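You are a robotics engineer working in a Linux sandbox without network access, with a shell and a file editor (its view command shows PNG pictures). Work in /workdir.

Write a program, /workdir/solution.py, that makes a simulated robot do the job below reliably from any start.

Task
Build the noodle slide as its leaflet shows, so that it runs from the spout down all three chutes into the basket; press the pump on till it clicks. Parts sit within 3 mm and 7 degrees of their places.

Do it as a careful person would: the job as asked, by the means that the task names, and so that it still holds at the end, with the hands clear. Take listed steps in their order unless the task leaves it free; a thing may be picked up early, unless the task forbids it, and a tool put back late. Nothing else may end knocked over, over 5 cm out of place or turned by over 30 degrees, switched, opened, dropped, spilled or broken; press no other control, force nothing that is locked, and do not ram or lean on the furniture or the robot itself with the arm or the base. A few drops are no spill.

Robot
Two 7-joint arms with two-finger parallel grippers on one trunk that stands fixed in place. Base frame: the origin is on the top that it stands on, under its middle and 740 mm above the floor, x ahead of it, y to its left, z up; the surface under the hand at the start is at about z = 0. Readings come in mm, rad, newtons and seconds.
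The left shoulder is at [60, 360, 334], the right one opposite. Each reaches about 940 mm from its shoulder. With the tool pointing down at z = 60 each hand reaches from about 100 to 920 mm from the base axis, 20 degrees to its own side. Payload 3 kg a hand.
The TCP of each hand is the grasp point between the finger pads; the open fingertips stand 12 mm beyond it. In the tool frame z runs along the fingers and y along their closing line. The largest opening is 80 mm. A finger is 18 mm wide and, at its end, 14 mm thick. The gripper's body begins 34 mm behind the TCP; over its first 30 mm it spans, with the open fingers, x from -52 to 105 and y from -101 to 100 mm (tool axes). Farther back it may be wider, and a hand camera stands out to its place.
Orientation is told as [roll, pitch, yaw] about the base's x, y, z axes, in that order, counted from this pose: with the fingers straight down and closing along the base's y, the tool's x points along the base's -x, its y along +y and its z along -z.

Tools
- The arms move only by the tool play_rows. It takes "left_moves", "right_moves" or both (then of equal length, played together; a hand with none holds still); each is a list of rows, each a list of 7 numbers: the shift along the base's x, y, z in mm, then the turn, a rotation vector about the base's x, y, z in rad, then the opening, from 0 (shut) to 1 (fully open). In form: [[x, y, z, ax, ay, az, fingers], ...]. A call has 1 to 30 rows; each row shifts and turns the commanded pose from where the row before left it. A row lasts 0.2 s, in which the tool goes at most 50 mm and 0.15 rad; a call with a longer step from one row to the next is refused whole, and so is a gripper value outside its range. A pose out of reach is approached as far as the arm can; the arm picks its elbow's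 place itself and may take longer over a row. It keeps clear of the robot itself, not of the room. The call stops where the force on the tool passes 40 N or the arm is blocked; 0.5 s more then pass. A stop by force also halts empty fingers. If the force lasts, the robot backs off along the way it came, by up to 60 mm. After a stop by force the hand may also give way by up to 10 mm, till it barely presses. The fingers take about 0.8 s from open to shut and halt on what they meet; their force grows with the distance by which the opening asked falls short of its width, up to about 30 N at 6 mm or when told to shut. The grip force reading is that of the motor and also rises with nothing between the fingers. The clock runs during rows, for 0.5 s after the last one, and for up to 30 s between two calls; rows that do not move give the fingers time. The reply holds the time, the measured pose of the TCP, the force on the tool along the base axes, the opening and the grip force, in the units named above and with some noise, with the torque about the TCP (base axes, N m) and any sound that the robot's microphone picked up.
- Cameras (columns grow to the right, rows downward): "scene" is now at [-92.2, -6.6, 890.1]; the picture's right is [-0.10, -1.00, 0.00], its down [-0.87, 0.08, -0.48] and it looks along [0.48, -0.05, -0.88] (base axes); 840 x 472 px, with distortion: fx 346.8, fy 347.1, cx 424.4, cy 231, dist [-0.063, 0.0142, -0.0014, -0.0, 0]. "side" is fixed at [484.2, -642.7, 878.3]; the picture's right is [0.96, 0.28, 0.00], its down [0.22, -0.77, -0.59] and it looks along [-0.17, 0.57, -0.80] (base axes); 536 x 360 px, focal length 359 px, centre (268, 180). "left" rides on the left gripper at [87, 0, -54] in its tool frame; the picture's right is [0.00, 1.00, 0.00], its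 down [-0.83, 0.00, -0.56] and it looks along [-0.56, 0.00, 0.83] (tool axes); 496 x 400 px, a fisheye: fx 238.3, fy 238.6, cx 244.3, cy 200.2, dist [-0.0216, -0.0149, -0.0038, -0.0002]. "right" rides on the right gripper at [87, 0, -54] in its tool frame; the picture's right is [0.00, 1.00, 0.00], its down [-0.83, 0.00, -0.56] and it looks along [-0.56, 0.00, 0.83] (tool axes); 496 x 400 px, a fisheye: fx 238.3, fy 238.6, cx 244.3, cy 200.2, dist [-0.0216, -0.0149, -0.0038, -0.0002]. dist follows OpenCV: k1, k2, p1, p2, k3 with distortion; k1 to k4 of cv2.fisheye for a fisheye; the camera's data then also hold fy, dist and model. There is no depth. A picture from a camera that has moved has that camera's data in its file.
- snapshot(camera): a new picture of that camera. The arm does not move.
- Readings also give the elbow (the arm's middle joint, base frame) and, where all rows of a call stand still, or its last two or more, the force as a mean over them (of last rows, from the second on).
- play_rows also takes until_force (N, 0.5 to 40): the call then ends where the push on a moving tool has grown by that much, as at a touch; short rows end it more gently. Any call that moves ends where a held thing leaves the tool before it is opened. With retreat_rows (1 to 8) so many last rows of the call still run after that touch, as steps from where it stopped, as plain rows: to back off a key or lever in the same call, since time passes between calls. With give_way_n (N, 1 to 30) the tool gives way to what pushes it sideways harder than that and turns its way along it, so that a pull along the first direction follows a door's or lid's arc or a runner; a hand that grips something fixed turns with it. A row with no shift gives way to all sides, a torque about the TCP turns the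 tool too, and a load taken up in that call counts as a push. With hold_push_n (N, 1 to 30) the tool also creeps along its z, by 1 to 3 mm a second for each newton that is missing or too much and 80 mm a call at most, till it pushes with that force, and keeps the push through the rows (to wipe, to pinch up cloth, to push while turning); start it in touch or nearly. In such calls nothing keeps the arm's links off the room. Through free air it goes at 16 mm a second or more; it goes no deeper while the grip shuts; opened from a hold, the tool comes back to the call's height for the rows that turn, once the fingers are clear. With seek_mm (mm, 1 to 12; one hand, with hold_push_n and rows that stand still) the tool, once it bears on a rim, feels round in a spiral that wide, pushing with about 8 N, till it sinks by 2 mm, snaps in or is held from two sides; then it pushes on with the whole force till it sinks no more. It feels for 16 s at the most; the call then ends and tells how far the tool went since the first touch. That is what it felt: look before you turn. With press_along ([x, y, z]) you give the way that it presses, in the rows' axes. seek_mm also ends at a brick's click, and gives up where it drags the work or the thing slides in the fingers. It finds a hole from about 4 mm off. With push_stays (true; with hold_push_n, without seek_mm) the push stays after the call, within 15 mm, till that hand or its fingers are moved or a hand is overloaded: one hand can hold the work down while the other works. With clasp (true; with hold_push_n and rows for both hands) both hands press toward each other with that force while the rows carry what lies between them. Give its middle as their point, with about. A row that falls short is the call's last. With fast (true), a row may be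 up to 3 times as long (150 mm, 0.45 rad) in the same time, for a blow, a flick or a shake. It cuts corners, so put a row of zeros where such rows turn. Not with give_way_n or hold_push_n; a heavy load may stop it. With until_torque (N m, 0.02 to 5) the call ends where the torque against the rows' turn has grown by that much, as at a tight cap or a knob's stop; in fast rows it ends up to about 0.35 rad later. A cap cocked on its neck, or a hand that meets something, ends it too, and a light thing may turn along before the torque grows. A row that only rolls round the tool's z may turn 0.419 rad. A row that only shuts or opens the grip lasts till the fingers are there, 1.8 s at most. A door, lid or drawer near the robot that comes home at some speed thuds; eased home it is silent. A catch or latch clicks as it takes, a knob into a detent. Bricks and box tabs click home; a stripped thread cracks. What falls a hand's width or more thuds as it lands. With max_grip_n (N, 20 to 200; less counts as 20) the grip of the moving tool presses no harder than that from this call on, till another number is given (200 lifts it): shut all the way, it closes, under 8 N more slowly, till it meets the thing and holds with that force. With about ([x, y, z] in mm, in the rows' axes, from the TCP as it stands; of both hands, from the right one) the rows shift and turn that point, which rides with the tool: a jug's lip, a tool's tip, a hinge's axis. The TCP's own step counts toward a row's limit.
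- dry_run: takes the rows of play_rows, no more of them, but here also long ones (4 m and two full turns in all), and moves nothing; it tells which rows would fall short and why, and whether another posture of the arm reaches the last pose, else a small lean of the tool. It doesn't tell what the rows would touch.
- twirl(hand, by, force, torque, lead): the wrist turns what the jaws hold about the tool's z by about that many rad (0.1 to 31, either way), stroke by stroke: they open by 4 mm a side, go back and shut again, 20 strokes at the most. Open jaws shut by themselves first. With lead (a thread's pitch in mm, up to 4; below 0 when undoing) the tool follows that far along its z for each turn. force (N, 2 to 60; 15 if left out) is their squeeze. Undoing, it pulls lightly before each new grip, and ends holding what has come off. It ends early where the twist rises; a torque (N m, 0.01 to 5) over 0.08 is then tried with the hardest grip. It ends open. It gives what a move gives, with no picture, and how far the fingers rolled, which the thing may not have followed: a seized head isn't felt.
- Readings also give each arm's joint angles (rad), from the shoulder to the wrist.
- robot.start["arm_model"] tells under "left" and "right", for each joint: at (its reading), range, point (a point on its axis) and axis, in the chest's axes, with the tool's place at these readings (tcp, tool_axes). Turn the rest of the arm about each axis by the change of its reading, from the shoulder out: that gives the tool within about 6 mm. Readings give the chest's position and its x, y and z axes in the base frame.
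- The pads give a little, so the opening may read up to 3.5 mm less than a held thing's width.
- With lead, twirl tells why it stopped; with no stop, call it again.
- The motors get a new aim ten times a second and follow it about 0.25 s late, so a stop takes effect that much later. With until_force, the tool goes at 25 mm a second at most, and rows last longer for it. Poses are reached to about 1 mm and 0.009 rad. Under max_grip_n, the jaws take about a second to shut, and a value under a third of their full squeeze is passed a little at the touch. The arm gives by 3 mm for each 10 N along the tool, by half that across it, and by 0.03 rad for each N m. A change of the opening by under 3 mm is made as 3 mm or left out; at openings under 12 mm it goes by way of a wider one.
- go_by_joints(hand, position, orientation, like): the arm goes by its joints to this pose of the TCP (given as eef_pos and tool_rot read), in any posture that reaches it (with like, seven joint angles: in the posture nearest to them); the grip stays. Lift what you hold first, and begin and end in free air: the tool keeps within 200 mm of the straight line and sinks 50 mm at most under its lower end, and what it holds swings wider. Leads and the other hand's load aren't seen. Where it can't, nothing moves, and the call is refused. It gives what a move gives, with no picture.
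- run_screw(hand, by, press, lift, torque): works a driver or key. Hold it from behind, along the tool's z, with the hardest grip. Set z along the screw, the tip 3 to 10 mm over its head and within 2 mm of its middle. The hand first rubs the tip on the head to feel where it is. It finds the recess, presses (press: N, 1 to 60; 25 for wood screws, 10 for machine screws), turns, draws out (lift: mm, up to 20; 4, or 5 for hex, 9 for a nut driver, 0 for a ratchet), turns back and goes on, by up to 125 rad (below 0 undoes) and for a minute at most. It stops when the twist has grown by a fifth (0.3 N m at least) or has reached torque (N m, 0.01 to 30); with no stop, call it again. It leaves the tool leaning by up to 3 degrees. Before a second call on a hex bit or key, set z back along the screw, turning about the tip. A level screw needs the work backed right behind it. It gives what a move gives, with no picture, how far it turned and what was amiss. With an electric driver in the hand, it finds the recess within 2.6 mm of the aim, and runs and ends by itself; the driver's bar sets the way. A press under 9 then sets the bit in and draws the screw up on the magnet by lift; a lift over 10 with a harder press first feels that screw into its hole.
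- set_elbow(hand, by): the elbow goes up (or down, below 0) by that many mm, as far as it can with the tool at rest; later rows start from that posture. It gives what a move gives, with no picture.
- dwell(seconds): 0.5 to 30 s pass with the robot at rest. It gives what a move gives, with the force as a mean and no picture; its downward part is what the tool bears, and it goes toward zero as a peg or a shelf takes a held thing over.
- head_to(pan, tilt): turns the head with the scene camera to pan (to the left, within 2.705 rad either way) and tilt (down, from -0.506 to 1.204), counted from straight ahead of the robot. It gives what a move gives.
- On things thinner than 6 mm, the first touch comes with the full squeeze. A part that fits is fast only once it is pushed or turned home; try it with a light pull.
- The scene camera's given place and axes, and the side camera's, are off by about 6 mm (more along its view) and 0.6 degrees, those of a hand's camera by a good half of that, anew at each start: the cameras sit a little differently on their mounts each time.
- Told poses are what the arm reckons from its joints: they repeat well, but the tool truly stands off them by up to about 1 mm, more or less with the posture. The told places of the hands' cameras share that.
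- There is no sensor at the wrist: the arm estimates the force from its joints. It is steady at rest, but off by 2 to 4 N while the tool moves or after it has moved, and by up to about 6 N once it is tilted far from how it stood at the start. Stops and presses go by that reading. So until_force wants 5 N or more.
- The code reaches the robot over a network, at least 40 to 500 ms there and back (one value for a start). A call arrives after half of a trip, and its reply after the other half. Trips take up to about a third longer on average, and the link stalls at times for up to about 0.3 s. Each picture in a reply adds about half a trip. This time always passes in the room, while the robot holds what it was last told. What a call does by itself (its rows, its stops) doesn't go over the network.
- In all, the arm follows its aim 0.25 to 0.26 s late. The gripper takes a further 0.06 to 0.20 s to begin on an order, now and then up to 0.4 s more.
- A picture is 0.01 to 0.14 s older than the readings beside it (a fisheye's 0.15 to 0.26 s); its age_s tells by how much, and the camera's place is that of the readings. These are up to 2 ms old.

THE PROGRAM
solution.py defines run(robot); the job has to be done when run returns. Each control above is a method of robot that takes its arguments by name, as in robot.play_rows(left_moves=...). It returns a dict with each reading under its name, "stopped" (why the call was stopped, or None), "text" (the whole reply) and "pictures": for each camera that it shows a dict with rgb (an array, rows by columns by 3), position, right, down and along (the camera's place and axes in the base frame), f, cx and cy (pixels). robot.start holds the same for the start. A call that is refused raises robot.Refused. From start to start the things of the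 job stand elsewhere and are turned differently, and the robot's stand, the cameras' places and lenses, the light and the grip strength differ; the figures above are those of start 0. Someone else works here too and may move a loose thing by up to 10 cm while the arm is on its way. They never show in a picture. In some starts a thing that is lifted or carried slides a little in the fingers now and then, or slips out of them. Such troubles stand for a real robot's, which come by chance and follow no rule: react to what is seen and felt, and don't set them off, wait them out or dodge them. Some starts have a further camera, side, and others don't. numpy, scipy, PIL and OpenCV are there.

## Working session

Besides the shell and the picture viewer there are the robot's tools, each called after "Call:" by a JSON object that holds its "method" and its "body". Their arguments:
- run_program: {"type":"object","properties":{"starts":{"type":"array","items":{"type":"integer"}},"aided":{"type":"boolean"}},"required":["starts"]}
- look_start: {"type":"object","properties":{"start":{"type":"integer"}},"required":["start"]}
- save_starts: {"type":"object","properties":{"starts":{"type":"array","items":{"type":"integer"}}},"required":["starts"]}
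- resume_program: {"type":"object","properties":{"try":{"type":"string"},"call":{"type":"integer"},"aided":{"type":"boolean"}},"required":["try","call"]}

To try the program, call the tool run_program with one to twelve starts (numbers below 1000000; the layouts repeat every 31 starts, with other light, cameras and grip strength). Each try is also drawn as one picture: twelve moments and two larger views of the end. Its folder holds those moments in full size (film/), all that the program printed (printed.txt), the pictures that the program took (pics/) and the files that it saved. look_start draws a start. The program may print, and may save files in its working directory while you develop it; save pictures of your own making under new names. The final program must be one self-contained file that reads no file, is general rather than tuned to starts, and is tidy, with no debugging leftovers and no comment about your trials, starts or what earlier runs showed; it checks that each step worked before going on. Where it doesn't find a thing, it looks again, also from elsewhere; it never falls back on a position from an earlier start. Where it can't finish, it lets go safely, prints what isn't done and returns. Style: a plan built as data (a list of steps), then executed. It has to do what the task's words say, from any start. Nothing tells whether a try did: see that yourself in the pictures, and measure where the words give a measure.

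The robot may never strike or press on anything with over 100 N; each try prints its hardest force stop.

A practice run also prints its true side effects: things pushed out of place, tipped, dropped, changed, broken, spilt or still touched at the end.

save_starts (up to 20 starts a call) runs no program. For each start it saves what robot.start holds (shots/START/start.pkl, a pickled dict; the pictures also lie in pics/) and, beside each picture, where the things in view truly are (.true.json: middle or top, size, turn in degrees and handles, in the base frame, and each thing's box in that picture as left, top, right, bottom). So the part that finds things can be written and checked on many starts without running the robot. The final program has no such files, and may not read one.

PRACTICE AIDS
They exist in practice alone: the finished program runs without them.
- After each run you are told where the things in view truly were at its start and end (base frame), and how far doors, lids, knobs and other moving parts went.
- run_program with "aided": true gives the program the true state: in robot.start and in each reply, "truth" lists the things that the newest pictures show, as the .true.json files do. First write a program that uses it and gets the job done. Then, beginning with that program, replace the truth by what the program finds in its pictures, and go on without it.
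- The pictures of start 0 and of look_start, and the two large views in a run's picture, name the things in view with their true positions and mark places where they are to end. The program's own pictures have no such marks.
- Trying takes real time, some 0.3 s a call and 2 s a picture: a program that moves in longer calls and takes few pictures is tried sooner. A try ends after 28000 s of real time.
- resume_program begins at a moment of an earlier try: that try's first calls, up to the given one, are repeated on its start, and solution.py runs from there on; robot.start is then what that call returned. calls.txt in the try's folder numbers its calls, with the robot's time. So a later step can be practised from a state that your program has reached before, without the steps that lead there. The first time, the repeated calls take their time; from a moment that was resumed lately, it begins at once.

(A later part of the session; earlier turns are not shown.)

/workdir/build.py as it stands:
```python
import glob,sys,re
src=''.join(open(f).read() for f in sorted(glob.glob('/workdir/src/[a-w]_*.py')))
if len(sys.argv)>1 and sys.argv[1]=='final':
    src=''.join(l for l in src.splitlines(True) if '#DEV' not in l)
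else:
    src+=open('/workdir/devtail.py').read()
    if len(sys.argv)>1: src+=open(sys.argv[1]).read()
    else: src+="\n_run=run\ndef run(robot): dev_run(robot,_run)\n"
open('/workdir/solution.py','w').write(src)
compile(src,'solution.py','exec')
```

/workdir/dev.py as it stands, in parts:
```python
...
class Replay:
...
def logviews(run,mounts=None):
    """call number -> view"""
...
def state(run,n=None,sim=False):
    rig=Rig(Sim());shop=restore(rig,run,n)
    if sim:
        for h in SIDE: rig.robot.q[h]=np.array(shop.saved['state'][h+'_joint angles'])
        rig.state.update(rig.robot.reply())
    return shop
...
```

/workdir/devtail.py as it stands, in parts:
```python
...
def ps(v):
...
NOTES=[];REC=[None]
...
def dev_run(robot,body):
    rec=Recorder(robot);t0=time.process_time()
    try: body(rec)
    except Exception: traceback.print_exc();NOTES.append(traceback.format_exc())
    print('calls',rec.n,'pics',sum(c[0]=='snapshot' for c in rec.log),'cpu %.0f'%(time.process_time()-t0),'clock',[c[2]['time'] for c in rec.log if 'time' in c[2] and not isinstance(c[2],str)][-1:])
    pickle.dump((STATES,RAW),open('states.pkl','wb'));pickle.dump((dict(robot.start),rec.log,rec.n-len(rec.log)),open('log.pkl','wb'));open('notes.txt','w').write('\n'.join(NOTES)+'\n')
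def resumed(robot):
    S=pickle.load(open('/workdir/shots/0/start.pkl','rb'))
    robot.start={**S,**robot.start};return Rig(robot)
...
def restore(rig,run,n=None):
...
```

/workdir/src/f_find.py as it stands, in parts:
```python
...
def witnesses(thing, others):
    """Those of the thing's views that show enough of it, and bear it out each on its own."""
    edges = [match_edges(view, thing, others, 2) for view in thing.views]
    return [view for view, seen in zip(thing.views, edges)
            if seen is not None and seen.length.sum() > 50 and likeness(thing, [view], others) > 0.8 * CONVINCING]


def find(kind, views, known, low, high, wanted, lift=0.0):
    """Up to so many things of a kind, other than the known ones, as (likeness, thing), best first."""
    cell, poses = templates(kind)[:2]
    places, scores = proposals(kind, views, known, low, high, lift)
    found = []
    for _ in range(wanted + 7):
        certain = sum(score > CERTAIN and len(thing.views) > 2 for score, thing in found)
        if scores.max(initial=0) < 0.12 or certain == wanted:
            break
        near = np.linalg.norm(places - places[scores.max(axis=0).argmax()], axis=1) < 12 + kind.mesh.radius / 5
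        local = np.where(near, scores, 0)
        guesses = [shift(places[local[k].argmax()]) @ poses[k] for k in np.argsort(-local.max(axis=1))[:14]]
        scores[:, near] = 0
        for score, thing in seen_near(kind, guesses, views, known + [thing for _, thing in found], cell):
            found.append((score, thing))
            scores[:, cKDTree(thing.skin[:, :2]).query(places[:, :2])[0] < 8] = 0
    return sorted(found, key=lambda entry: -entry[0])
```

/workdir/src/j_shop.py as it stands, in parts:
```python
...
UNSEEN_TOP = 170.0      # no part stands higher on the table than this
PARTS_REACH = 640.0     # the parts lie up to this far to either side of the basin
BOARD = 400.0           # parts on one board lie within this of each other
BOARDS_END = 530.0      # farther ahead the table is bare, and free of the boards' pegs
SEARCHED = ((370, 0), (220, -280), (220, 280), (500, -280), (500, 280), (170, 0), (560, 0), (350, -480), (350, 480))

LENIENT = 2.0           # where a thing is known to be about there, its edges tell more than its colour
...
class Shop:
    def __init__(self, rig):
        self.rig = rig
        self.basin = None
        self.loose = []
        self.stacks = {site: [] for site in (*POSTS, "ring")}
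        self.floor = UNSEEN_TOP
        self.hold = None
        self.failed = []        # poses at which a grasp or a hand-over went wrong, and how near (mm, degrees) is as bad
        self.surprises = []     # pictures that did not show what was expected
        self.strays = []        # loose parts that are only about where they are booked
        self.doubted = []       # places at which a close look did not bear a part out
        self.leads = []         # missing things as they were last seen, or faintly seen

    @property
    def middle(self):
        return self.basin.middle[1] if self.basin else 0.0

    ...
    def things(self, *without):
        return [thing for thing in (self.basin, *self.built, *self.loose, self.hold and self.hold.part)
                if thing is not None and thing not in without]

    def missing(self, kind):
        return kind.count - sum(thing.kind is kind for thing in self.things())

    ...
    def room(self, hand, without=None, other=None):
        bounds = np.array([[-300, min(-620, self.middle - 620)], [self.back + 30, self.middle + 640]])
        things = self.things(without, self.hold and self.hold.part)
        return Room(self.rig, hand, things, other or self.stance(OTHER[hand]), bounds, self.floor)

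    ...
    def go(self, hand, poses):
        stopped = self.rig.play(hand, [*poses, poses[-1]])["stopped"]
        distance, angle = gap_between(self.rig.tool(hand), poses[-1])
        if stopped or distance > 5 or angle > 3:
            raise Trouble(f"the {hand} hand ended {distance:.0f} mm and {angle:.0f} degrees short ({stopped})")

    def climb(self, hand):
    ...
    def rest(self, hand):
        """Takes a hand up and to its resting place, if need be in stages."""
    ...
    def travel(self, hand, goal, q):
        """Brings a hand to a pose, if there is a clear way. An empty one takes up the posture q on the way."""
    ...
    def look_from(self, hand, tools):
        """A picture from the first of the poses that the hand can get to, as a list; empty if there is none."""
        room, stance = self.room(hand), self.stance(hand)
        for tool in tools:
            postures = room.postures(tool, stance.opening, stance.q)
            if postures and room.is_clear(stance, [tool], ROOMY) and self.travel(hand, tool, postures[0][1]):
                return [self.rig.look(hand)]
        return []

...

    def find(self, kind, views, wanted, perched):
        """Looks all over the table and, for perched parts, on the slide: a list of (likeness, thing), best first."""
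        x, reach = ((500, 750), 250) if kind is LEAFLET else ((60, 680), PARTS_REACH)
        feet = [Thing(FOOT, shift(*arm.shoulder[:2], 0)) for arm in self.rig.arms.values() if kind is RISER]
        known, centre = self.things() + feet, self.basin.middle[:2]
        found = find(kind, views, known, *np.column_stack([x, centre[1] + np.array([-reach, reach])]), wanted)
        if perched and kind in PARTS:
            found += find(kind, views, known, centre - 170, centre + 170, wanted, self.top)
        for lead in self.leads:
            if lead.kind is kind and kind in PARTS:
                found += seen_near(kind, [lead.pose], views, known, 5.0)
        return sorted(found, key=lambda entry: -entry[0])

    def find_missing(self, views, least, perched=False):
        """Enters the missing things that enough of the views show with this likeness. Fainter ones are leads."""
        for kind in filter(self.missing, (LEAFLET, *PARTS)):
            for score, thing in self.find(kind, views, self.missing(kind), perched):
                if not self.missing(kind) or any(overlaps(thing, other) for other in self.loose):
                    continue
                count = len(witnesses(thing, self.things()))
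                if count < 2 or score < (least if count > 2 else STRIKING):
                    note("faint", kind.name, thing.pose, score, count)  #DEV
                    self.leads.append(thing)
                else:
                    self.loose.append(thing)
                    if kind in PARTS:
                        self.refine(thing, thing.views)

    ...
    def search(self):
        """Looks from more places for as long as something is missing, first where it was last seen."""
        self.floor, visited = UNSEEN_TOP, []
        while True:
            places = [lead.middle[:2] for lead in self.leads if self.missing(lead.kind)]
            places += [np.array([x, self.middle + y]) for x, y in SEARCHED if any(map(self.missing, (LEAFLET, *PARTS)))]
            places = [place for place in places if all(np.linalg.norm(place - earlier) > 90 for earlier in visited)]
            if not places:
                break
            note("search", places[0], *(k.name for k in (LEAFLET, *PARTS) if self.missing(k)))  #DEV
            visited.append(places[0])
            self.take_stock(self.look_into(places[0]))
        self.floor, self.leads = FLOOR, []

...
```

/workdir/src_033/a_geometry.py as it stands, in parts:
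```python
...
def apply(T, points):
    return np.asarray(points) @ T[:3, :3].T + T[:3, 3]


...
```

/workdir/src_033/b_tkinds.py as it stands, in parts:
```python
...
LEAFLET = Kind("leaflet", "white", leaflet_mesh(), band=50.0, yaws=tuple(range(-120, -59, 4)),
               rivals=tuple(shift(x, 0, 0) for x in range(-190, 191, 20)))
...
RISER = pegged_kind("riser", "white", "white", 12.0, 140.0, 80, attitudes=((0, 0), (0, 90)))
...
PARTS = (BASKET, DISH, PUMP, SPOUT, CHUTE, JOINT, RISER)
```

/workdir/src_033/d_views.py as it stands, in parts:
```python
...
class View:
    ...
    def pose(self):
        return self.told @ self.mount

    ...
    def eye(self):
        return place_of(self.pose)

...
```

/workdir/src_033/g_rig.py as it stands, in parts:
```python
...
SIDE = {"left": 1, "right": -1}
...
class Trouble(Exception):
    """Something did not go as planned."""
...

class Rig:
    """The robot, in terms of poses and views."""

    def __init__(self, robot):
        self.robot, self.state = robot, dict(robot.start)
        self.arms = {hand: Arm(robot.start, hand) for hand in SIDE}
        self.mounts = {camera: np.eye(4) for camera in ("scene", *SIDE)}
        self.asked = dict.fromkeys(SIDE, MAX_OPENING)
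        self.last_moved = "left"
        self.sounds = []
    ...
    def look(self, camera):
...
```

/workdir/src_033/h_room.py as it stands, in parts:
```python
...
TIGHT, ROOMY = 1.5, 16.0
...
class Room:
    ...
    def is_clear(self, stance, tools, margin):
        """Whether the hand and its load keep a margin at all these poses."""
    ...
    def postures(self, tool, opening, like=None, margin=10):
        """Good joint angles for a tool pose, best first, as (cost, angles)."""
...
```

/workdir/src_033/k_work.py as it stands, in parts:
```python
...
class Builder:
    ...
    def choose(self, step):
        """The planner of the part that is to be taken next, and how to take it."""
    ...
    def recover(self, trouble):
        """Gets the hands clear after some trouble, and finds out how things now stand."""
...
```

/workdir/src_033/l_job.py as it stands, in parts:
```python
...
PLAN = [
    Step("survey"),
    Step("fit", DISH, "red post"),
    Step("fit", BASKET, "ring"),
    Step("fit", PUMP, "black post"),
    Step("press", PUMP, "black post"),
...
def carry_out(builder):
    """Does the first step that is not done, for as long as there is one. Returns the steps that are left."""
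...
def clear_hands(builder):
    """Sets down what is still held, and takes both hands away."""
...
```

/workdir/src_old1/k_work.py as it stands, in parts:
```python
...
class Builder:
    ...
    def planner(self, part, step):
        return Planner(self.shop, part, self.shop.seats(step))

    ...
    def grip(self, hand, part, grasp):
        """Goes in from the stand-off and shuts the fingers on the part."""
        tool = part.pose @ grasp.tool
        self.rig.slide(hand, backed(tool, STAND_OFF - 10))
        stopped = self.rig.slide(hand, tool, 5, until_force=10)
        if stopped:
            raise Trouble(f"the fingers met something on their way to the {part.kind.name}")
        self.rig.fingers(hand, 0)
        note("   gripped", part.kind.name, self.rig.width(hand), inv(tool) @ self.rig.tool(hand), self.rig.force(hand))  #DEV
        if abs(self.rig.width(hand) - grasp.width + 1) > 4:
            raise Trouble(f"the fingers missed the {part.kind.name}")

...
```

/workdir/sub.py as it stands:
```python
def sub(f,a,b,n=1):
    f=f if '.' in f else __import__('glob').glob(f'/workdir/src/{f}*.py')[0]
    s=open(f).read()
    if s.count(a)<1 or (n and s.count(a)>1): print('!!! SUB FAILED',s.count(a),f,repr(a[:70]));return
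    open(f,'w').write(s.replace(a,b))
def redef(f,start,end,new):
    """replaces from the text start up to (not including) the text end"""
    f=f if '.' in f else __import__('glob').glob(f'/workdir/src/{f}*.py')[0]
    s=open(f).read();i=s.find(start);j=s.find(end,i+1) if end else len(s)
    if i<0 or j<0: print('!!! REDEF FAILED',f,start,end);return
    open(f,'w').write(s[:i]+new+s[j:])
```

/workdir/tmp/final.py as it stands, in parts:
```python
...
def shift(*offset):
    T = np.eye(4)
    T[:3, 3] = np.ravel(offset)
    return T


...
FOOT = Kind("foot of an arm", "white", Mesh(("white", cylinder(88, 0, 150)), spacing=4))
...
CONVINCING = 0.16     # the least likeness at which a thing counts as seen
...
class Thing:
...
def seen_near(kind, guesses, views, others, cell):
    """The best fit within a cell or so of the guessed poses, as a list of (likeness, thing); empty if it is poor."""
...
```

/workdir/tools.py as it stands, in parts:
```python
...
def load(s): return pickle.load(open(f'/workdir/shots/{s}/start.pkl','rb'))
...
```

```bash
cd /workdir && grep -v "basin seen" runs/035_start208/notes.txt | awk '/STEP fit riser/{f=1} f' | cut -c1-130 | head -42; grep -n "ended 56" -B8 runs/035_start208/notes.txt | head -12 | cut -c1-130; sed -n 1,75p src/h_room.py
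```

```text
492 STEP fit riser (black post) 1
492 pick right (465.1 -405.3 8.0 y1.1 t0.0) (465.1 -405.3 141.5 y1.1 t0.0) 0.00
497    loose seen <-0.3 0.1 0.4|0.0 -0.1 -0.9> 0.36 0.21
497 riser (465.1 -405.2 8.0 y-0.2 t0.0) 0.36 6
500    gripped riser 24.10 24.00 <-0.2 -0.7 -0.4|-0.1 -0.0 -0.0> [-1.2 0.1 1.5] 
502    held seen <0.6 -0.7 -0.8|-0.3 -0.0 1.8> 0.30 24
502 deliver right (411.4 102.1 214.3 y94.2 t0.2)
503    stop: stopped in row 6 (right hand): the held thing left the tool; the commanded pose is now the
503    sound: heard thud
504 TROUBLE the right hand ended 523 mm and 93 degrees short (stopped in row 6 (right hand): the held thing left the tool; the com
516 search [370.0 -7.3] riser
531 faint riser (466.6 -86.7 215.9 y-31.8 t83.5) 0.19 1
531 search [466.2 -163.2] riser
543 riser (176.9 336.2 34.2 y-100.5 t91.9) 0.34 2
543 STEP fit riser (black post) 1
543 TROUBLE no riser is to be got at
555 riser (152.4 316.1 26.4 y-142.3 t88.9) 0.27 2
555 STEP fit riser (black post) 1
555 TROUBLE no riser is to be got at
565 faint riser (359.2 134.1 10.6 y115.7 t90.0) 0.52 0
565 search [97.5 262.2] riser
570 faint riser (160.7 668.1 28.7 y-172.1 t86.5) 0.26 1
570 search [325.4 203.3] riser
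587 faint riser (191.6 -329.0 34.1 y178.3 t101.3) 0.44 0
587 faint riser (97.6 -267.1 28.4 y-68.9 t99.1) 0.27 0
587 search [84.9 655.4] riser
589 search [116.5 -321.0] riser
592 faint riser (156.5 -257.1 4.9 y-128.8 t62.8) 0.17 1
592 search [370.0 -6.8] riser
606 faint riser (463.8 -86.3 221.0 y-56.9 t86.1) 0.19 1
606 search [465.0 -163.0] riser
618 riser (30.0 285.2 -0.3 y9.0 t71.5) 0.33 2
618 STEP fit riser (black post) 1
618 TROUBLE no riser is to be got at
630 faint riser (38.1 266.6 11.2 y9.1 t80.9) 0.32 1
630 faint riser (661.5 249.6 -1.8 y29.0 t7.5) 0.31 0
630 faint riser (114.9 311.8 -8.0 y172.3 t75.7) 0.30 0
630 faint riser (25.2 279.3 8.5 y91.4 t78.9) 0.27 1
630 faint riser (156.4 -189.7 132.4 y28.0 t82.5) 0.19 1
630 faint riser (347.2 -180.7 190.7 y143.9 t92.9) 0.17 2
630 search [102.4 276.2] riser
635 search [665.6 240.4] riser
460-1001 search [509.6 163.5] riser
461-1012    basin seen <0.2 0.5 -0.1|0.1 -0.1 0.2> 0.28
462-1012 faint riser (40.4 -230.1 18.9 y-34.0 t84.2) 0.21 1
463-1012 faint riser (672.3 290.8 1.1 y-118.7 t72.5) 0.20 1
464-1012 faint riser (120.5 -303.3 3.3 y152.4 t75.5) 0.18 1
465-1012 search [89.9 299.0] riser
466-1015 REFUSED go_by_joints it found no way there; nothing moved
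467-1015 search [103.6 -273.2] riser
468:1017 TROUBLE the left hand ended 56 mm and 0 degrees short (None)
--
562-1167 faint riser (46.0 -236.4 18.9 y-43.7 t86.3) 0.22 1
563-1167 faint riser (38.8 -298.0 20.8 y23.8 t89.3) 0.21 0


# ---------------------------------------------------------------------------
# Free space, and paths through it
# ---------------------------------------------------------------------------

FLOOR = 9.0             # just above the boards that the parts lie on
HIGH = 400.0            # a hand at this height is well above everything
TIGHT, ROOMY = 1.5, 16.0
GUARDED = np.outer((-30, -150), Z)      # points of a hand that the robot keeps off the other arm's shoulder,
GUARD = 200.0                           # and by how much
WRIGGLES = [np.array([0, 0, rise, 0, 0, 0]) + sign * step     # small steps up, with a shift or a tilt
            for rise, sign, step in itertools.product((8, 25), (1, -1), np.diag([25, 25, 0, 0.1, 0.1, 0])[:5])]
HEAD_STAND = np.concatenate([thinned(cylinder(55, z, z + 1).reshape(-1, 3), 5) for z in range(0, 900, 15)])


@dataclass(eq=False)
class Stance:
    """An arm's hand, its pose, joint angles and opening, and the points of what it holds (in the tool frame)."""
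    hand: str
    tool: np.ndarray
    q: np.ndarray
    opening: float = MAX_OPENING
    load: np.ndarray = field(default_factory=lambda: np.zeros((0, 3)))


class Room:
    """What one arm has to keep clear of: the things, the table, the other arm, and all beyond the workplace."""

    def __init__(self, rig, hand, things, other, bounds, floor):
        self.hand, self.arm, self.bounds, self.floor = hand, rig.arms[hand], bounds, floor
        self.middle = np.array([420, bounds[:, 1].mean() + 100 * SIDE[hand]])
        far_arm = rig.arms[other.hand]
        self.far_balls, self.far_berth, self.far_shoulder = far_arm.balls(other.q)[0], far_arm.berth, far_arm.shoulder
        far_hand = apply(other.tool, np.concatenate([hand_skin(round(other.opening)), other.load]))
        cloud = Cloud(np.concatenate([HEAD_STAND, far_hand, *(thing.skin for thing in things)]))
        self.tree, self.hand_gap = cloud.tree, cloud.gap
        self.near = self.arm.ball_link <= 1
        self.bodies = np.vstack([self.arm.trunk, far_arm.trunk, np.column_stack([self.far_balls, far_arm.ball_radius])])

    def link_gap(self, q, tools, opening):
        """The least gap of the links to anything, and of the hand to the links, over many postures."""
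        balls, radii = self.arm.balls(q), self.arm.ball_radius
        moving = self.arm.ball_link > 1
        centres, sizes = balls[:, moving], radii[moving]
        gaps = [(self.tree.query(centres, distance_upper_bound=100)[0] - sizes).min(),
                (centres[..., 2] - sizes).min() - self.floor,
                (centres[..., :2] - sizes[:, None] - self.bounds[0]).min(),
                (self.bounds[1] - centres[..., :2] - sizes[:, None]).min(),
                (np.linalg.norm(centres[:, :, None] - self.far_balls, axis=3) - sizes[:, None] - self.far_berth).min()]
        berth = np.concatenate([self.arm.berth[self.near], self.far_berth])
        for tool, own in zip(tools, balls):
            others = apply(inv(tool), np.concatenate([own[self.near], self.far_balls]))
            gaps.append((box_distances(others, hand_boxes(opening)) - berth).min())
            gaps.append(np.linalg.norm(apply(tool, GUARDED) - self.far_shoulder, axis=1).min() - GUARD)
        return min(gaps)

    def load_gap(self, load):
        """The least gap of carried points to anything, up to FAR."""
        to_arms = cdist(load, self.bodies[:, :3]) - self.bodies[:, 3]
        return min(to_arms.min(initial=FAR), self.tree.query(load, distance_upper_bound=FAR)[0].min(initial=FAR))

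    def is_clear(self, stance, tools, margin):
        """Whether the hand and its load keep a margin at all these poses."""
        corners = box_corners(hand_boxes(stance.opening))
        for tool in tools:
            extent, load = apply(tool, corners), apply(tool, stance.load)
            if (min(extent[:, 2].min(), load[:, 2].min(initial=np.inf)) < self.floor + margin
                    or (extent[:, :2] < self.bounds[0]).any() or (extent[:, :2] > self.bounds[1]).any()
                    or self.hand_gap(tool, stance.opening) < margin or self.load_gap(load) < margin):
                return False
        return True

    def postures(self, tool, opening, like=None, margin=10):
        """Good joint angles for a tool pose, best first, as (cost, angles)."""
```

View /workdir/runs/035_start208/film.png

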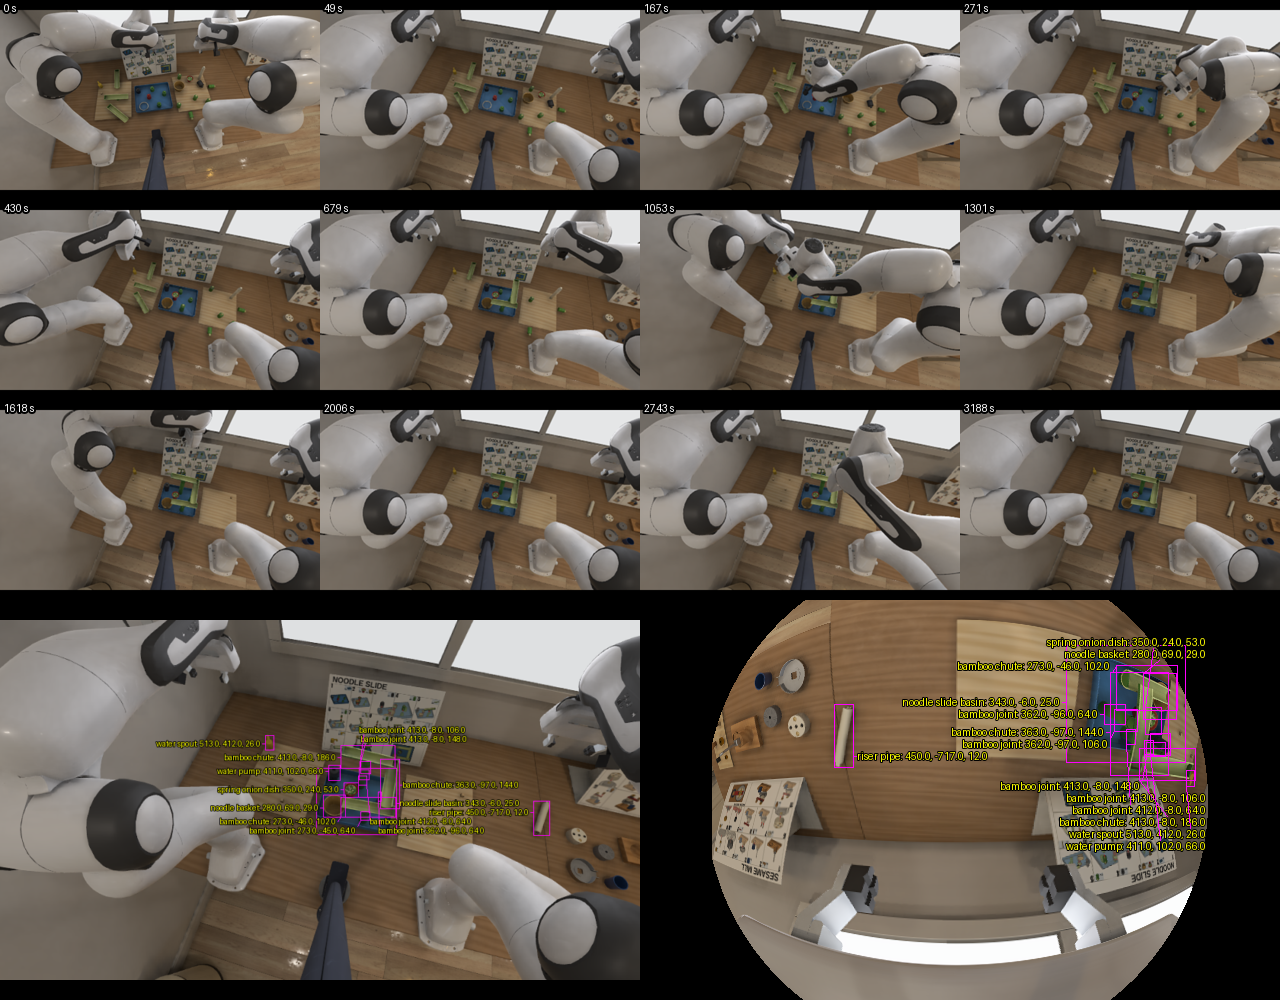

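```bash
cd /workdir && export OMP_NUM_THREADS=1 OPENBLAS_NUM_THREADS=1 && cat > z7.py <<'E'
from z3 import *
def strip(shop,views,kinds,tag):
    out=[];y=shop.middle
    for k in kinds:
        for s,t in find(k,views,shop.things(),(60,y-900),(680,y-600),1)[:2]:
            out.append('%s %.2f/%d %s'%(k.name,s,len(witnesses(t,shop.things())),(t.middle-[0,y,0]).round().astype(int)))
    print(tag,*out,flush=True)
if sys.argv[1]=='0':
    r='035_start208';shop=state(r,492);V=logviews(r,shop.rig.mounts);shop.loose=[t for t in shop.loose if t.kind is not RISER]
    strip(shop,[V[c] for c in V if 504<c<=516],[RISER],'first look')
    near=[c for c in V if c>504 and V[c].eye[1]<-380];print(len(near),[(c,V[c].eye.round().astype(int).tolist()) for c in near][:8])
    strip(shop,[V[c] for c in near[:4]],PARTS,'near');strip(shop,[V[c] for c in near[4:8]],PARTS,'near')
    rs=['035_start201','035_start208']
else: rs=['035_start213','035_start212','032_start157','031_start146','031_start150','030_start140']
for r in rs:
    shop=state(r);V=logviews(r,shop.rig.mounts);strip(shop,[V[c] for c in V if c<50 and V[c].cam!='scene'],PARTS,r)
E
python z7.py 0 > tmp/z5a.txt 2>&1 & python z7.py 1 > tmp/z5b.txt 2>&1; wait; cat tmp/z5a.txt tmp/z5b.txt | cut -c1-330
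```

```text
first look riser 0.55/2 [ 450 -709   13] riser 0.33/1 [ 294 -859   10]
16 [(510, [302, -407, 299]), (512, [467, -569, 299]), (516, [628, -404, 298]), (565, [625, -381, 259]), (747, [560, -388, 299]), (780, [381, -436, 259]), (819, [409, -394, 260]), (846, [413, -484, 259])]
Traceback (most recent call last):
  File "/workdir/z7.py", line 12, in <module>
    strip(shop,[V[c] for c in near[:4]],PARTS,'near');strip(shop,[V[c] for c in near[4:8]],PARTS,'near')
    ~~~~~^^^^^^^^^^^^^^^^^^^^^^^^^^^^^^^^^^^^^^^^^^^^
  File "/workdir/z7.py", line 5, in strip
    for s,t in find(k,views,shop.things(),(60,y-900),(680,y-600),1)[:2]:
               ~~~~^^^^^^^^^^^^^^^^^^^^^^^^^^^^^^^^^^^^^^^^^^^^^^^^
  File "/workdir/src/f_find.py", line 197, in find
    places, scores = proposals(kind, views, known, low, high, lift)
                     ~~~~~~~~~^^^^^^^^^^^^^^^^^^^^^^^^^^^^^^^^^^^^^
  File "/workdir/src/f_find.py", line 145, in proposals
    vote = colour_volume(views, kind.colour, known, grid)
  File "/workdir/src/f_find.py", line 129, in colour_volume
    vote[likely] = colour_vote(views, colour, grid[likely].reshape(-1, 3), known).reshape(-1, grid.shape[2])
                   ~~~~~~~~~~~^^^^^^^^^^^^^^^^^^^^^^^^^^^^^^^^^^^^^^^^^^^^^^^^^^^
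  File "/workdir/src/f_find.py", line 18, in colour_vote
    shown = view.shows(points, pixels) * sample(free, pixels)
                                         ~~~~~~^^^^^^^^^^^^^^
  File "/workdir/src/d_views.py", line 8, in sample
    values = cv2.remap(image, padded, None, cv2.INTER_LINEAR, borderMode=cv2.BORDER_REPLICATE)
cv2.error: OpenCV(4.12.0) /io/opencv/modules/imgproc/src/imgwarp.cpp:1703: error: (-215:Assertion failed) !_map1.empty() in function 'remap'

Traceback (most recent call last):
  File "/workdir/z7.py", line 16, in <module>
    shop=state(r);V=logviews(r,shop.rig.mounts);strip(shop,[V[c] for c in V if c<50 and V[c].cam!='scene'],PARTS,r)
                                                ~~~~~^^^^^^^^^^^^^^^^^^^^^^^^^^^^^^^^^^^^^^^^^^^^^^^^^^^^^^^^^^^^^^
  File "/workdir/z7.py", line 5, in strip
    for s,t in find(k,views,shop.things(),(60,y-900),(680,y-600),1)[:2]:
               ~~~~^^^^^^^^^^^^^^^^^^^^^^^^^^^^^^^^^^^^^^^^^^^^^^^^
  File "/workdir/src/f_find.py", line 197, in find
    places, scores = proposals(kind, views, known, low, high, lift)
                     ~~~~~~~~~^^^^^^^^^^^^^^^^^^^^^^^^^^^^^^^^^^^^^
  File "/workdir/src/f_find.py", line 145, in proposals
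    vote = colour_volume(views, kind.colour, known, grid)
  File "/workdir/src/f_find.py", line 129, in colour_volume
    vote[likely] = colour_vote(views, colour, grid[likely].reshape(-1, 3), known).reshape(-1, grid.shape[2])
                   ~~~~~~~~~~~^^^^^^^^^^^^^^^^^^^^^^^^^^^^^^^^^^^^^^^^^^^^^^^^^^^
  File "/workdir/src/f_find.py", line 18, in colour_vote
    shown = view.shows(points, pixels) * sample(free, pixels)
                                         ~~~~~~^^^^^^^^^^^^^^
  File "/workdir/src/d_views.py", line 8, in sample
    values = cv2.remap(image, padded, None, cv2.INTER_LINEAR, borderMode=cv2.BORDER_REPLICATE)
cv2.error: OpenCV(4.12.0) /io/opencv/modules/imgproc/src/imgwarp.cpp:1703: error: (-215:Assertion failed) !_map1.empty() in function 'remap'
```

```bash
cd /workdir && export OMP_NUM_THREADS=1 OPENBLAS_NUM_THREADS=1 && sed -n 1,12p src/d_views.py; sed -n 7,22p src/f_find.py; sed -n 122,132p src/f_find.py; grep -l "Traceback" runs/03*/notes.txt runs/02[5-9]*/notes.txt
```

```text
def sample(image, pixels):
    """The image's values at fractional pixels, of any array shape."""
    flat = np.asarray(pixels, np.float32).reshape(-1, 2)
    width = 4096
    padded = np.resize(flat, (len(flat) // width + 1, width, 2)) if len(flat) > width else flat[None]
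    values = cv2.remap(image, padded, None, cv2.INTER_LINEAR, borderMode=cv2.BORDER_REPLICATE)
    return values.reshape(-1, *image.shape[2:])[:len(flat)].reshape(pixels.shape[:-1] + image.shape[2:])


def box_depth(eye, rays, boxes):
def colour_vote(views, colour, points, known):
    """The share of the views in which each point has the colour, leaving out what known things account for."""
    total, count = np.zeros(len(points)), np.full(len(points), 0.3)
    for view in views:
        free = np.ones(view.rgb.shape[:2], np.float32)
        for skin in (thing.skin for thing in known if thing.kind.colour == colour):
            outline = view.pixels(skin)
            outline = outline[view.shows(skin, outline)]
            if len(outline):
                cv2.fillConvexPoly(free, cv2.convexHull(np.int32(outline.round())), 0)
        pixels = view.pixels(points)
        shown = view.shows(points, pixels) * sample(free, pixels)
        total += view.match(colour, pixels) * shown
        count += shown
    return total / count


def colour_volume(views, colour, known, grid):
    """The colour's vote on a grid of points, worked out only where a coarse look finds some."""
    coarse = grid[1::3, 1::3, ::2]
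    rough = colour_vote(views, colour, coarse.reshape(-1, 3), known).reshape(coarse.shape[:3])
    likely = cv2.resize(np.uint8(ndimage.maximum_filter(rough.max(axis=2), 3) > 0.2), grid.shape[1::-1]) > 0
    vote = np.zeros(grid.shape[:3], np.float32)
    vote[likely] = colour_vote(views, colour, grid[likely].reshape(-1, 3), known).reshape(-1, grid.shape[2])
    for thing in known:
        cells = np.round((thing.skin - grid[0, 0, 0]) / (grid[1, 1, 1] - grid[0, 0, 0])).astype(int)
        vote[tuple(cells[((cells >= 0) & (cells < vote.shape)).all(axis=1)].T)] = -1
```

```bash
cd /workdir && export OMP_NUM_THREADS=1 OPENBLAS_NUM_THREADS=1 && cat > z4.py <<'E'
from sub import *
sub('d_views','''    width = 4096
    padded = np.resize(flat, (len(flat) // width + 1, width, 2)) if len(flat) > width else flat[None]
''','''    width = min(len(flat) + 1, 4096)
    padded = np.resize(flat, (len(flat) // width + 1, width, 2))
''')
E
python z4.py; python z7.py 0 > tmp/z5a.txt 2>&1 & python z7.py 1 > tmp/z5b.txt 2>&1; wait; cat tmp/z5a.txt tmp/z5b.txt | cut -c1-330
```

```text
first look riser 0.55/2 [ 450 -709   13] riser 0.33/1 [ 294 -859   10]
16 [(510, [302, -407, 299]), (512, [467, -569, 299]), (516, [628, -404, 298]), (565, [625, -381, 259]), (747, [560, -388, 299]), (780, [381, -436, 259]), (819, [409, -394, 260]), (846, [413, -484, 259])]
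near riser 0.55/2 [ 450 -709   13] riser 0.22/2 [ 375 -854   27]
near pump 0.24/2 [ 259 -808   26] pump 0.22/2 [ 625 -899   44] riser 0.52/2 [ 451 -714    8] riser 0.31/2 [ 651 -882    9]
035_start201 pump 0.29/3 [ 252 -904   26] pump 0.22/3 [ 362 -882   19] riser 0.30/3 [ 560 -931   14]
035_start208 pump 0.31/2 [ 354 -909   18] pump 0.26/2 [ 255 -877   38] riser 0.36/2 [ 662 -875   14] riser 0.34/2 [ 556 -919   20]
035_start213 pump 0.32/2 [ 355 -917   20] pump 0.30/2 [ 593 -873   30] riser 0.34/1 [ 592 -931   29]
035_start212 pump 0.26/2 [ 533 -849   41] pump 0.21/2 [ 538 -875   25] riser 0.29/3 [ 509 -935   17]
032_start157 pump 0.28/2 [ 356 -928   13] pump 0.27/2 [ 604 -884   32] riser 0.31/3 [ 561 -935   16] riser 0.21/3 [ 409 -809   27]
031_start146 pump 0.38/1 [ 251 -939   28] pump 0.26/2 [ 355 -911   19] riser 0.29/3 [ 558 -928   20]
031_start150 pump 0.29/2 [ 566 -874   27] pump 0.24/3 [ 531 -845   42] riser 0.28/3 [ 509 -929   18]
030_start140 pump 0.26/1 [ 580 -858   31] pump 0.22/2 [ 289 -820   27] riser 0.28/2 [ 564 -916   12] riser 0.24/2 [ 250 -871   36]
```

```bash
cd /workdir && export OMP_NUM_THREADS=1 OPENBLAS_NUM_THREADS=1 && cat > z4.py <<'E'
from sub import *
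sub('g_rig','''class Rig:
''','''class Short(Trouble):
    """A hand has not got all the way, though it met nothing."""


class Rig:
''')
sub('j_shop','''PARTS_REACH = 640.0     # the parts lie up to this far to either side of the basin
''','''PARTS_SPAN = (-750.0, 640.0)        # the parts lie, or roll, up to this far to the right and left of the basin
''')
sub('j_shop','''SEARCHED = ((370, 0), (220, -280), (220, 280), (500, -280), (500, 280), (170, 0), (560, 0), (350, -480), (350, 480))
''','''SEARCHED = ((370, 0), (220, -280), (220, 280), (500, -280), (500, 280), (170, 0), (560, 0), (350, -480), (350, 480),
            (520, -580), (250, -600))
''')
sub('j_shop','''        self.leads = []         # missing things as they were last seen, or faintly seen
''','''        self.leads = []         # missing things as they were last seen, or faintly seen
        self.round = list(SEARCHED)     # the places to search, with those that were looked at lately at the end
''')
sub('j_shop','''        bounds = np.array([[-300, min(-620, self.middle - 620)], [self.back + 30, self.middle + 640]])
''','''        right = min(-620, self.middle - 620, *(part.middle[1] - 160 for part in self.loose + self.carried))
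        bounds = np.array([[-300, right], [self.back + 30, self.middle + PARTS_SPAN[1]]])
''')
sub('j_shop','''        if stopped or distance > 5 or angle > 3:
            raise Trouble(f"the {hand} hand ended {distance:.0f} mm and {angle:.0f} degrees short ({stopped})")
''','''        if stopped:
            raise Trouble(f"the {hand} hand was {stopped}")
        if distance > 5 or angle > 3:
            raise Short(f"the {hand} hand ended {distance:.0f} mm and {angle:.0f} degrees short")
''')
sub('j_shop','''            if postures and room.is_clear(stance, [tool], ROOMY) and self.travel(hand, tool, postures[0][1]):
                return [self.rig.look(hand)]
''','''            try:
                there = postures and room.is_clear(stance, [tool], ROOMY) and self.travel(hand, tool, postures[0][1])
            except Short:
                there = True    # a picture from where it has got to will do
            if there:
                return [self.rig.look(hand)]
''')
sub('j_shop','''        x, reach = ((500, 750), 250) if kind is LEAFLET else ((60, 680), PARTS_REACH)
''','''        x, y = ((500, 750), (-250, 250)) if kind is LEAFLET else ((60, 680), PARTS_SPAN)
''')
sub('j_shop','''*np.column_stack([x, centre[1] + np.array([-reach, reach])]), wanted)''','''*np.column_stack([x, centre[1] + np.array(y)]), wanted)''')
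sub('j_shop','''        return sorted(found, key=lambda entry: -entry[0])

    def find_missing''','''        found = [(score, thing) for score, thing in found if thing.middle[1] > centre[1] + y[0] - 30
                 and all(np.linalg.norm((thing.middle - foot.middle)[:2]) > 130 for foot in feet)]
        return sorted(found, key=lambda entry: -entry[0])

    def find_missing''')
sub('j_shop','''for x, y in SEARCHED if any(map(self.missing, (LEAFLET, *PARTS)))]''','''for x, y in self.round if any(map(self.missing, (LEAFLET, *PARTS)))]''')
sub('j_shop','''            visited.append(places[0])
''','''            visited.append(places[0])
            self.round.sort(key=lambda place: np.linalg.norm(places[0] - place - [0, self.middle]) < 90)
''')
E
python z4.py; python - <<'E'
from dev import *
S,_=pickle.load(open('runs/035_start208/states.pkl','rb'))
for n in S:
    for t in S[n]['loose']:
        if t[0]=='riser' and n>500: m=apply(t[1],RISER.mesh.middle);print(n,m.round(),round(min(np.linalg.norm((m-a.shoulder)[:2]) for a in ARMS.values())))
E
sed -n 75,150p src/h_room.py
```

```text
543 [125. 279.  32.] 104
555 [ 98. 262.  28.] 105
618 [102. 276.  24.] 94
708 [439. -14. 213.] 513
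725 [  48. -275.   31.] 85
828 [ 415. -701.   14.] 492
861 [ 452. -722.   11.] 534
917 [ 448. -730.    6.] 536
928 [ 451. -716.   13.] 529
940 [ 449. -717.   11.] 528
987 [ 453. -710.   17.] 526
        """Good joint angles for a tool pose, best first, as (cost, angles)."""
        (options,), (reached,) = self.arm.postures(tool)
        found = []
        for q in options[reached]:
            if self.arm.slack(q) > 0.06 and (gap := self.link_gap(q, [tool], opening)) > margin:
                change = 0 if like is None else 0.3 * np.abs(q - like).sum()
                found.append((self.arm.strain(q) + max(0.0, 10 - gap) + change, q))
        return sorted(found, key=lambda entry: entry[0])

    def ascent(self, stance, height):
        """Up to a height, if need be slanting in or off the shoulder: the poses and the last angles, or None."""
        rise, here = max(0.0, height - stance.tool[2, 3]), place_of(stance.tool)[:2]
        inwards, outwards = self.middle - here, unit(here - self.arm.shoulder[:2])
        slants = itertools.product((0.3 * inwards, 70 * outwards, 0.6 * inwards, 140 * outwards), (0.4 * rise, 0))
        for aside, straight in ((np.zeros(2), rise), *slants):
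            corner, top = raised(stance.tool, straight), shift(*aside, rise) @ stance.tool
            first, second = evenly([stance.tool, corner]), evenly([corner, top]) if aside.any() else []
            postures = self.arm.follow(stance.q, first + second)
            if (postures is not None and self.link_gap(postures, first + second, stance.opening) > 0
                    and self.is_clear(stance, first, TIGHT) and self.is_clear(stance, second[1:], ROOMY / 2)):
                return first + second, postures[-1]
        return None

    def escape(self, stance):
        """Like ascent, up above everything, but by a winding way where the arm is too cramped for a plain one."""
        plain, ways = self.ascent(stance, HIGH), [([stance.tool], stance.q)]
        for _ in range(0 if plain else 60):
            poses, q = ways.pop()
            if poses[-1][2, 3] > HIGH:
                return poses, q
            for pose in (nudged(poses[-1], step) for step in WRIGGLES):
                after = self.arm.follow(q, [pose])
                if (after is not None and self.link_gap(after, [pose], stance.opening) > 0
                        and self.is_clear(stance, [pose], min(ROOMY / 2, TIGHT * len(poses)))):
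                    ways.append(([*poses, pose], after[0]))
            if not ways:
                break
            ways.sort(key=lambda way: way[0][-1][2, 3] - 12 * self.arm.strain(way[1]) - 3 * len(way[0]))
        return plain

    def path(self, start, goal, q):
        """Up, across and down to a tool pose: the poses on the way and the stance at the end, or None."""
        end = Stance(start.hand, goal, q, start.opening, start.load)
        for lift in (0, 30, 70, 120, 180, 250):
            height = min(start.tool[2, 3], goal[2, 3]) + lift
            rising = self.ascent(start, height)
            sinking = rising and self.ascent(end, height)
            if not sinking:
                continue
            up, over = rising[0][-1], sinking[0][-1]
            arc = self.arm.tools(np.linspace(rising[1], sinking[1], 8))
            arc = [nudged(pose, step_between(arc[0], up) * (1 - t) + step_between(arc[-1], over) * t)
                   for pose, t in zip(arc, np.linspace(0, 1, 8))]
            across = evenly(arc)
            near = [min(gap_between(pose, tool)[0] for tool in (start.tool, goal)) < 15 for pose in across]
            if all(self.is_clear(start, [pose], TIGHT if close else ROOMY) for pose, close in zip(across, near)):
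                poses = rising[0] + across + sinking[0][-2::-1] + [goal]
                postures = self.arm.follow(start.q, poses)
                if postures is not None and self.link_gap(postures[::2], poses[::2], start.opening) > 0:
                    return poses, Stance(start.hand, goal, postures[-1], start.opening, start.load)
        return None


def raised(pose, height):
    return shift(0, 0, height) @ pose


def backed(tool, distance):
    return tool @ shift(0, 0, -distance)


def evenly(poses, mm=35.0, rad=0.12):
    """Poses a row apart along the line through the given ones."""
    steps = [step_between(a, b) for a, b in zip(poses, poses[1:])]
    rows = np.cumsum([0] + [max(np.linalg.norm(s[:3]) / mm, np.linalg.norm(s[3:]) / rad, 1e-6) for s in steps])
    places = np.interp(np.linspace(0, rows[-1], int(rows[-1]) + 2)[1:-1], rows, np.arange(len(poses)))
```

```bash
cd /workdir && export OMP_NUM_THREADS=1 OPENBLAS_NUM_THREADS=1 && cat > z4.py <<'E'
from sub import *
sub('j_shop','''        right = min(-620, self.middle - 620, *(part.middle[1] - 160 for part in self.loose + self.carried))
''','''        fetched = [part.pose for part in self.loose] + ([self.hold.source] if self.hold else [])
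        right = min(-620, self.middle - 620, *(pose[1, 3] - 170 for pose in fetched))
''')
sub('j_shop','> 130 for foot in feet)]','> 120 for foot in feet)]')
E
python z4.py; cat > z8.py <<'E'
from dev import *
shop=state('035_start208',928,sim=True);B=Builder(shop);step=[s for s in PLAN if s.kind is RISER][0]
for h in SIDE: shop.rest(h)
t=time.time();planner,pick=B.choose(step);print(NOTES[-1:],pick.hand,ps(planner.pose),ps(planner.pose@pick.grasp.tool),time.time()-t)
E
python z8.py; cat res.sh resm.sh e_res.py | head -30; grep -n "^50[0-9] \|^49[0-9] " runs/035_start208/calls.txt | tail -8
```

```text
['effort riser 1'] right (379.0 -689.0 13.3 y-14.9 t89.9) (453.8 -717.4 15.5 y-20.8 t0.1) 0.9131865501403809
#!/bin/bash
# res.sh RUN CALL
echo "def run(robot): resume(robot,'$1',$2$3)" > e_res.py; python build.py e_res.py
#!/bin/bash
# resm.sh "[('022_start98',135),...]" [number of steps to do]
cat > e_res.py <<EOT
def run(robot):
    import glob
    def miss(case):
        S=pickle.load(open(glob.glob(f'/workdir/runs/{case[0]}*/states.pkl')[0],'rb'))[0][case[1]]['state']
        return sum(np.abs(np.subtract(S[k],robot.start[k])).sum() for k in ('left_eef_pos','right_eef_pos','left_joint angles','right_joint angles','time'))
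    run,n=min($1,key=miss);print('resume',run,n)
    def body(rec):
        rec.n=n;shop=restore(resumed(rec),run,n);B=Builder(shop)
        done=[s for s in PLAN if B.is_done(s)]
        PLAN[:]=PLAN[:len(done)+${2:-99}]
        print('left',len(carry_out(B)));clear_hands(B)
    dev_run(robot,body)
EOT
python build.py e_res.py
def run(robot):
    import glob
    def miss(case):
        S=pickle.load(open(glob.glob(f'/workdir/runs/{case[0]}*/states.pkl')[0],'rb'))[0][case[1]]['state']
        return sum(np.abs(np.subtract(S[k],robot.start[k])).sum() for k in ('left_eef_pos','right_eef_pos','left_joint angles','right_joint angles','time'))
    run,n=min([('028_start127',436)],key=miss);print('resume',run,n)
    def body(rec):
        rec.n=n;shop=restore(resumed(rec),run,n);B=Builder(shop)
        done=[s for s in PLAN if B.is_done(s)]
        PLAN[:]=PLAN[:len(done)+2]
502:502 1098.8 s snapshot
503:503 1101.3 s play_rows
504:504 1105.0 s dwell
505:505 1108.6 s dwell
506:506 1109.4 s play_rows
507:507 1113.4 s play_rows
508:508 1113.5 s snapshot
509:509 1117.5 s play_rows
```

```bash
cd /workdir && cat > e_res.py <<'E'
def run(robot):
    def body(rec):
        rec.n=504;shop=restore(resumed(rec),'035_start208',492);B=Builder(shop);B.surveyed=True
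        shop.loose=[t for t in shop.loose if t.kind is not RISER];shop.rig.asked['right']=0;shop.rig.last_moved='right'
        B.recover(Trouble('dropped'))
        print('left',len(carry_out(B)));clear_hands(B)
    dev_run(robot,body)
E
python build.py e_res.py
```

```text
(no output)
```

Call:
{"method": "resume_program", "body": {"try": "035_start208", "call": 504}}

```text
start 208: the program ran to its end; ended at 1280 s after 89 calls; force stops 0; side effects: none; picture: runs/036_start208/film.png
truly, at the start (base frame, mm): noodle slide basin middle [343.0, -7.0, 25.0], turned -89.0 degrees; bamboo joint middle [157.0, -263.0, 15.0], turned 93.0 degrees; bamboo chute middle [238.0, 255.0, 32.0], turned -134.0 degrees; bamboo joint middle [376.0, -489.0, 15.0], turned 176.0 degrees; bamboo joint middle [247.0, -412.0, 36.0], turned 87.0 degrees; bamboo chute middle [366.0, 266.0, 32.0], turned -92.0 degrees; bamboo joint middle [494.0, -241.0, 36.0], turned 157.0 degrees; bamboo joint middle [243.0, -187.0, 36.0], turned -11.0 degrees; bamboo joint middle [288.0, -323.0, 36.0], turned -65.0 degrees; bamboo chute middle [539.0, 266.0, 25.0], turned -178.0 degrees; noodle basket middle [394.0, -217.0, 33.0], turned -115.0 degrees; spring onion dish middle [458.0, -320.0, 25.0], turned 156.0 degrees; riser pipe middle [465.0, -405.0, 85.0], turned -90.0 degrees; water spout middle [513.0, 412.0, 26.0], turned 30.0 degrees; water pump middle [398.0, -397.0, 28.0], turned -172.0 degrees; noodle slide leaflet middle [648.0, -19.0, 133.0], turned -87.0 degrees
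truly, at the end (base frame, mm): noodle slide basin middle [343.0, -6.0, 25.0], turned -89.0 degrees; bamboo joint middle [413.0, -8.0, 148.0], turned -178.0 degrees; bamboo chute middle [363.0, -97.0, 144.0], turned -179.0 degrees; bamboo joint middle [413.0, -8.0, 106.0], turned -89.0 degrees; bamboo joint middle [412.0, -8.0, 64.0], turned -179.0 degrees; bamboo chute middle [273.0, -46.0, 102.0], turned 91.0 degrees; bamboo joint middle [362.0, -96.0, 64.0], turned -179.0 degrees; bamboo joint middle [273.0, -45.0, 64.0], turned 1.0 degrees; bamboo joint middle [362.0, -97.0, 106.0], turned -89.0 degrees; bamboo chute middle [413.0, -8.0, 186.0], turned -88.0 degrees; noodle basket middle [280.0, 69.0, 29.0], turned -93.0 degrees; spring onion dish middle [350.0, 24.0, 53.0], turned -180.0 degrees; riser pipe middle [411.0, 102.0, 158.0], turned 92.0 degrees; water spout middle [412.0, 85.0, 239.0], turned -87.0 degrees; water pump middle [411.0, 102.0, 66.0], turned -179.0 degrees
left 0
calls 593 pics 20 cpu 22 clock [1280.5]
```

```bash
cd /workdir && export OMP_NUM_THREADS=1 OPENBLAS_NUM_THREADS=1 && cat > z4.py <<'E'
from sub import *
sub('j_shop','''PARTS_SPAN = (-750.0, 640.0)        # the parts lie, or roll, up to this far to the right and left of the basin
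''','''PARTS_REACH = 640.0     # the parts lie up to this far to either side of the basin
ROLLING = 770.0         # to the right there is no wall, and they can roll this far; then come other people's things
''')
sub('j_shop','self.middle + PARTS_SPAN[1]]','self.middle + PARTS_REACH]')
redef('j_shop','''    def find(self, kind, views, wanted, perched):''','''    def find_missing(''','''    def odds(self, thing):
        """How likely it is that a thing is where it seems to be. The arms' white feet look much like a riser."""
        off_foot = min(np.linalg.norm((thing.middle - arm.shoulder)[:2]) for arm in self.rig.arms.values())
        aside = self.middle - thing.middle[1]
        if aside > ROLLING or (thing.kind is RISER and off_foot < 120):
            return 0.0
        return 0.6 if aside > PARTS_REACH else 1.0

    def find(self, kind, views, wanted, perched):
        """Looks all over the table and, for perched parts, on the slide: a list of (likeness, thing), best first."""
        (near, far), reach = ((500, 750), 250) if kind is LEAFLET else ((60, 680), PARTS_REACH)
        feet = [Thing(FOOT, shift(*arm.shoulder[:2], 0)) for arm in self.rig.arms.values() if kind is RISER]
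        known, centre = self.things() + feet, self.basin.middle[:2]
        found = find(kind, views, known, (near, centre[1] - reach), (far, centre[1] + reach), wanted)
        if kind in PARTS:
            found += find(kind, views, known, (near, centre[1] - ROLLING), (far, centre[1] - reach), 1)
            found += find(kind, views, known, centre - 170, centre + 170, wanted, self.top) if perched else []
            for lead in (lead for lead in self.leads if lead.kind is kind):
                found += seen_near(kind, [lead.pose], views, known, 5.0)
        found = [(score * self.odds(thing), thing) for score, thing in found if self.odds(thing)]
        return sorted(found, key=lambda entry: -entry[0])

''')
E
python z4.py; grep -n "def find_missing" src/j_shop.py; cat > z8.py <<'E'
from dev import *
r='035_start208';shop=state(r,492);V=logviews(r,shop.rig.mounts);shop.loose=[t for t in shop.loose if t.kind is not RISER]
shop.find_missing([V[c] for c in V if 504<c<=516],CONVINCING);print(NOTES[-3:],shop.missing(RISER))
for r in ('035_start201','035_start211'):
    R=Replay(r);t=time.time()
    try: run(R)
    except SystemExit as e: print('EXIT',e)
    print(R.n,len(R.log),time.time()-t)
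E
python z8.py; python build.py; awk 'length>120' tmp/final.py | wc -l; python y7.py
```

```text
317:    def find_missing(self, views, least, perched=False):
['riser (378.5 -688.1 13.9 y-19.5 t90.5) 0.55 2'] 0
fit dish (red post): the dish has slipped out of the fingers
fit pump (black post): the pump is not where it was
The slide is built.
446 446 237.8639829158783
fit pump (black post): the pump is not where it was
The slide is built.
450 450 160.88178706169128
0
def run
def press
def inspect
```

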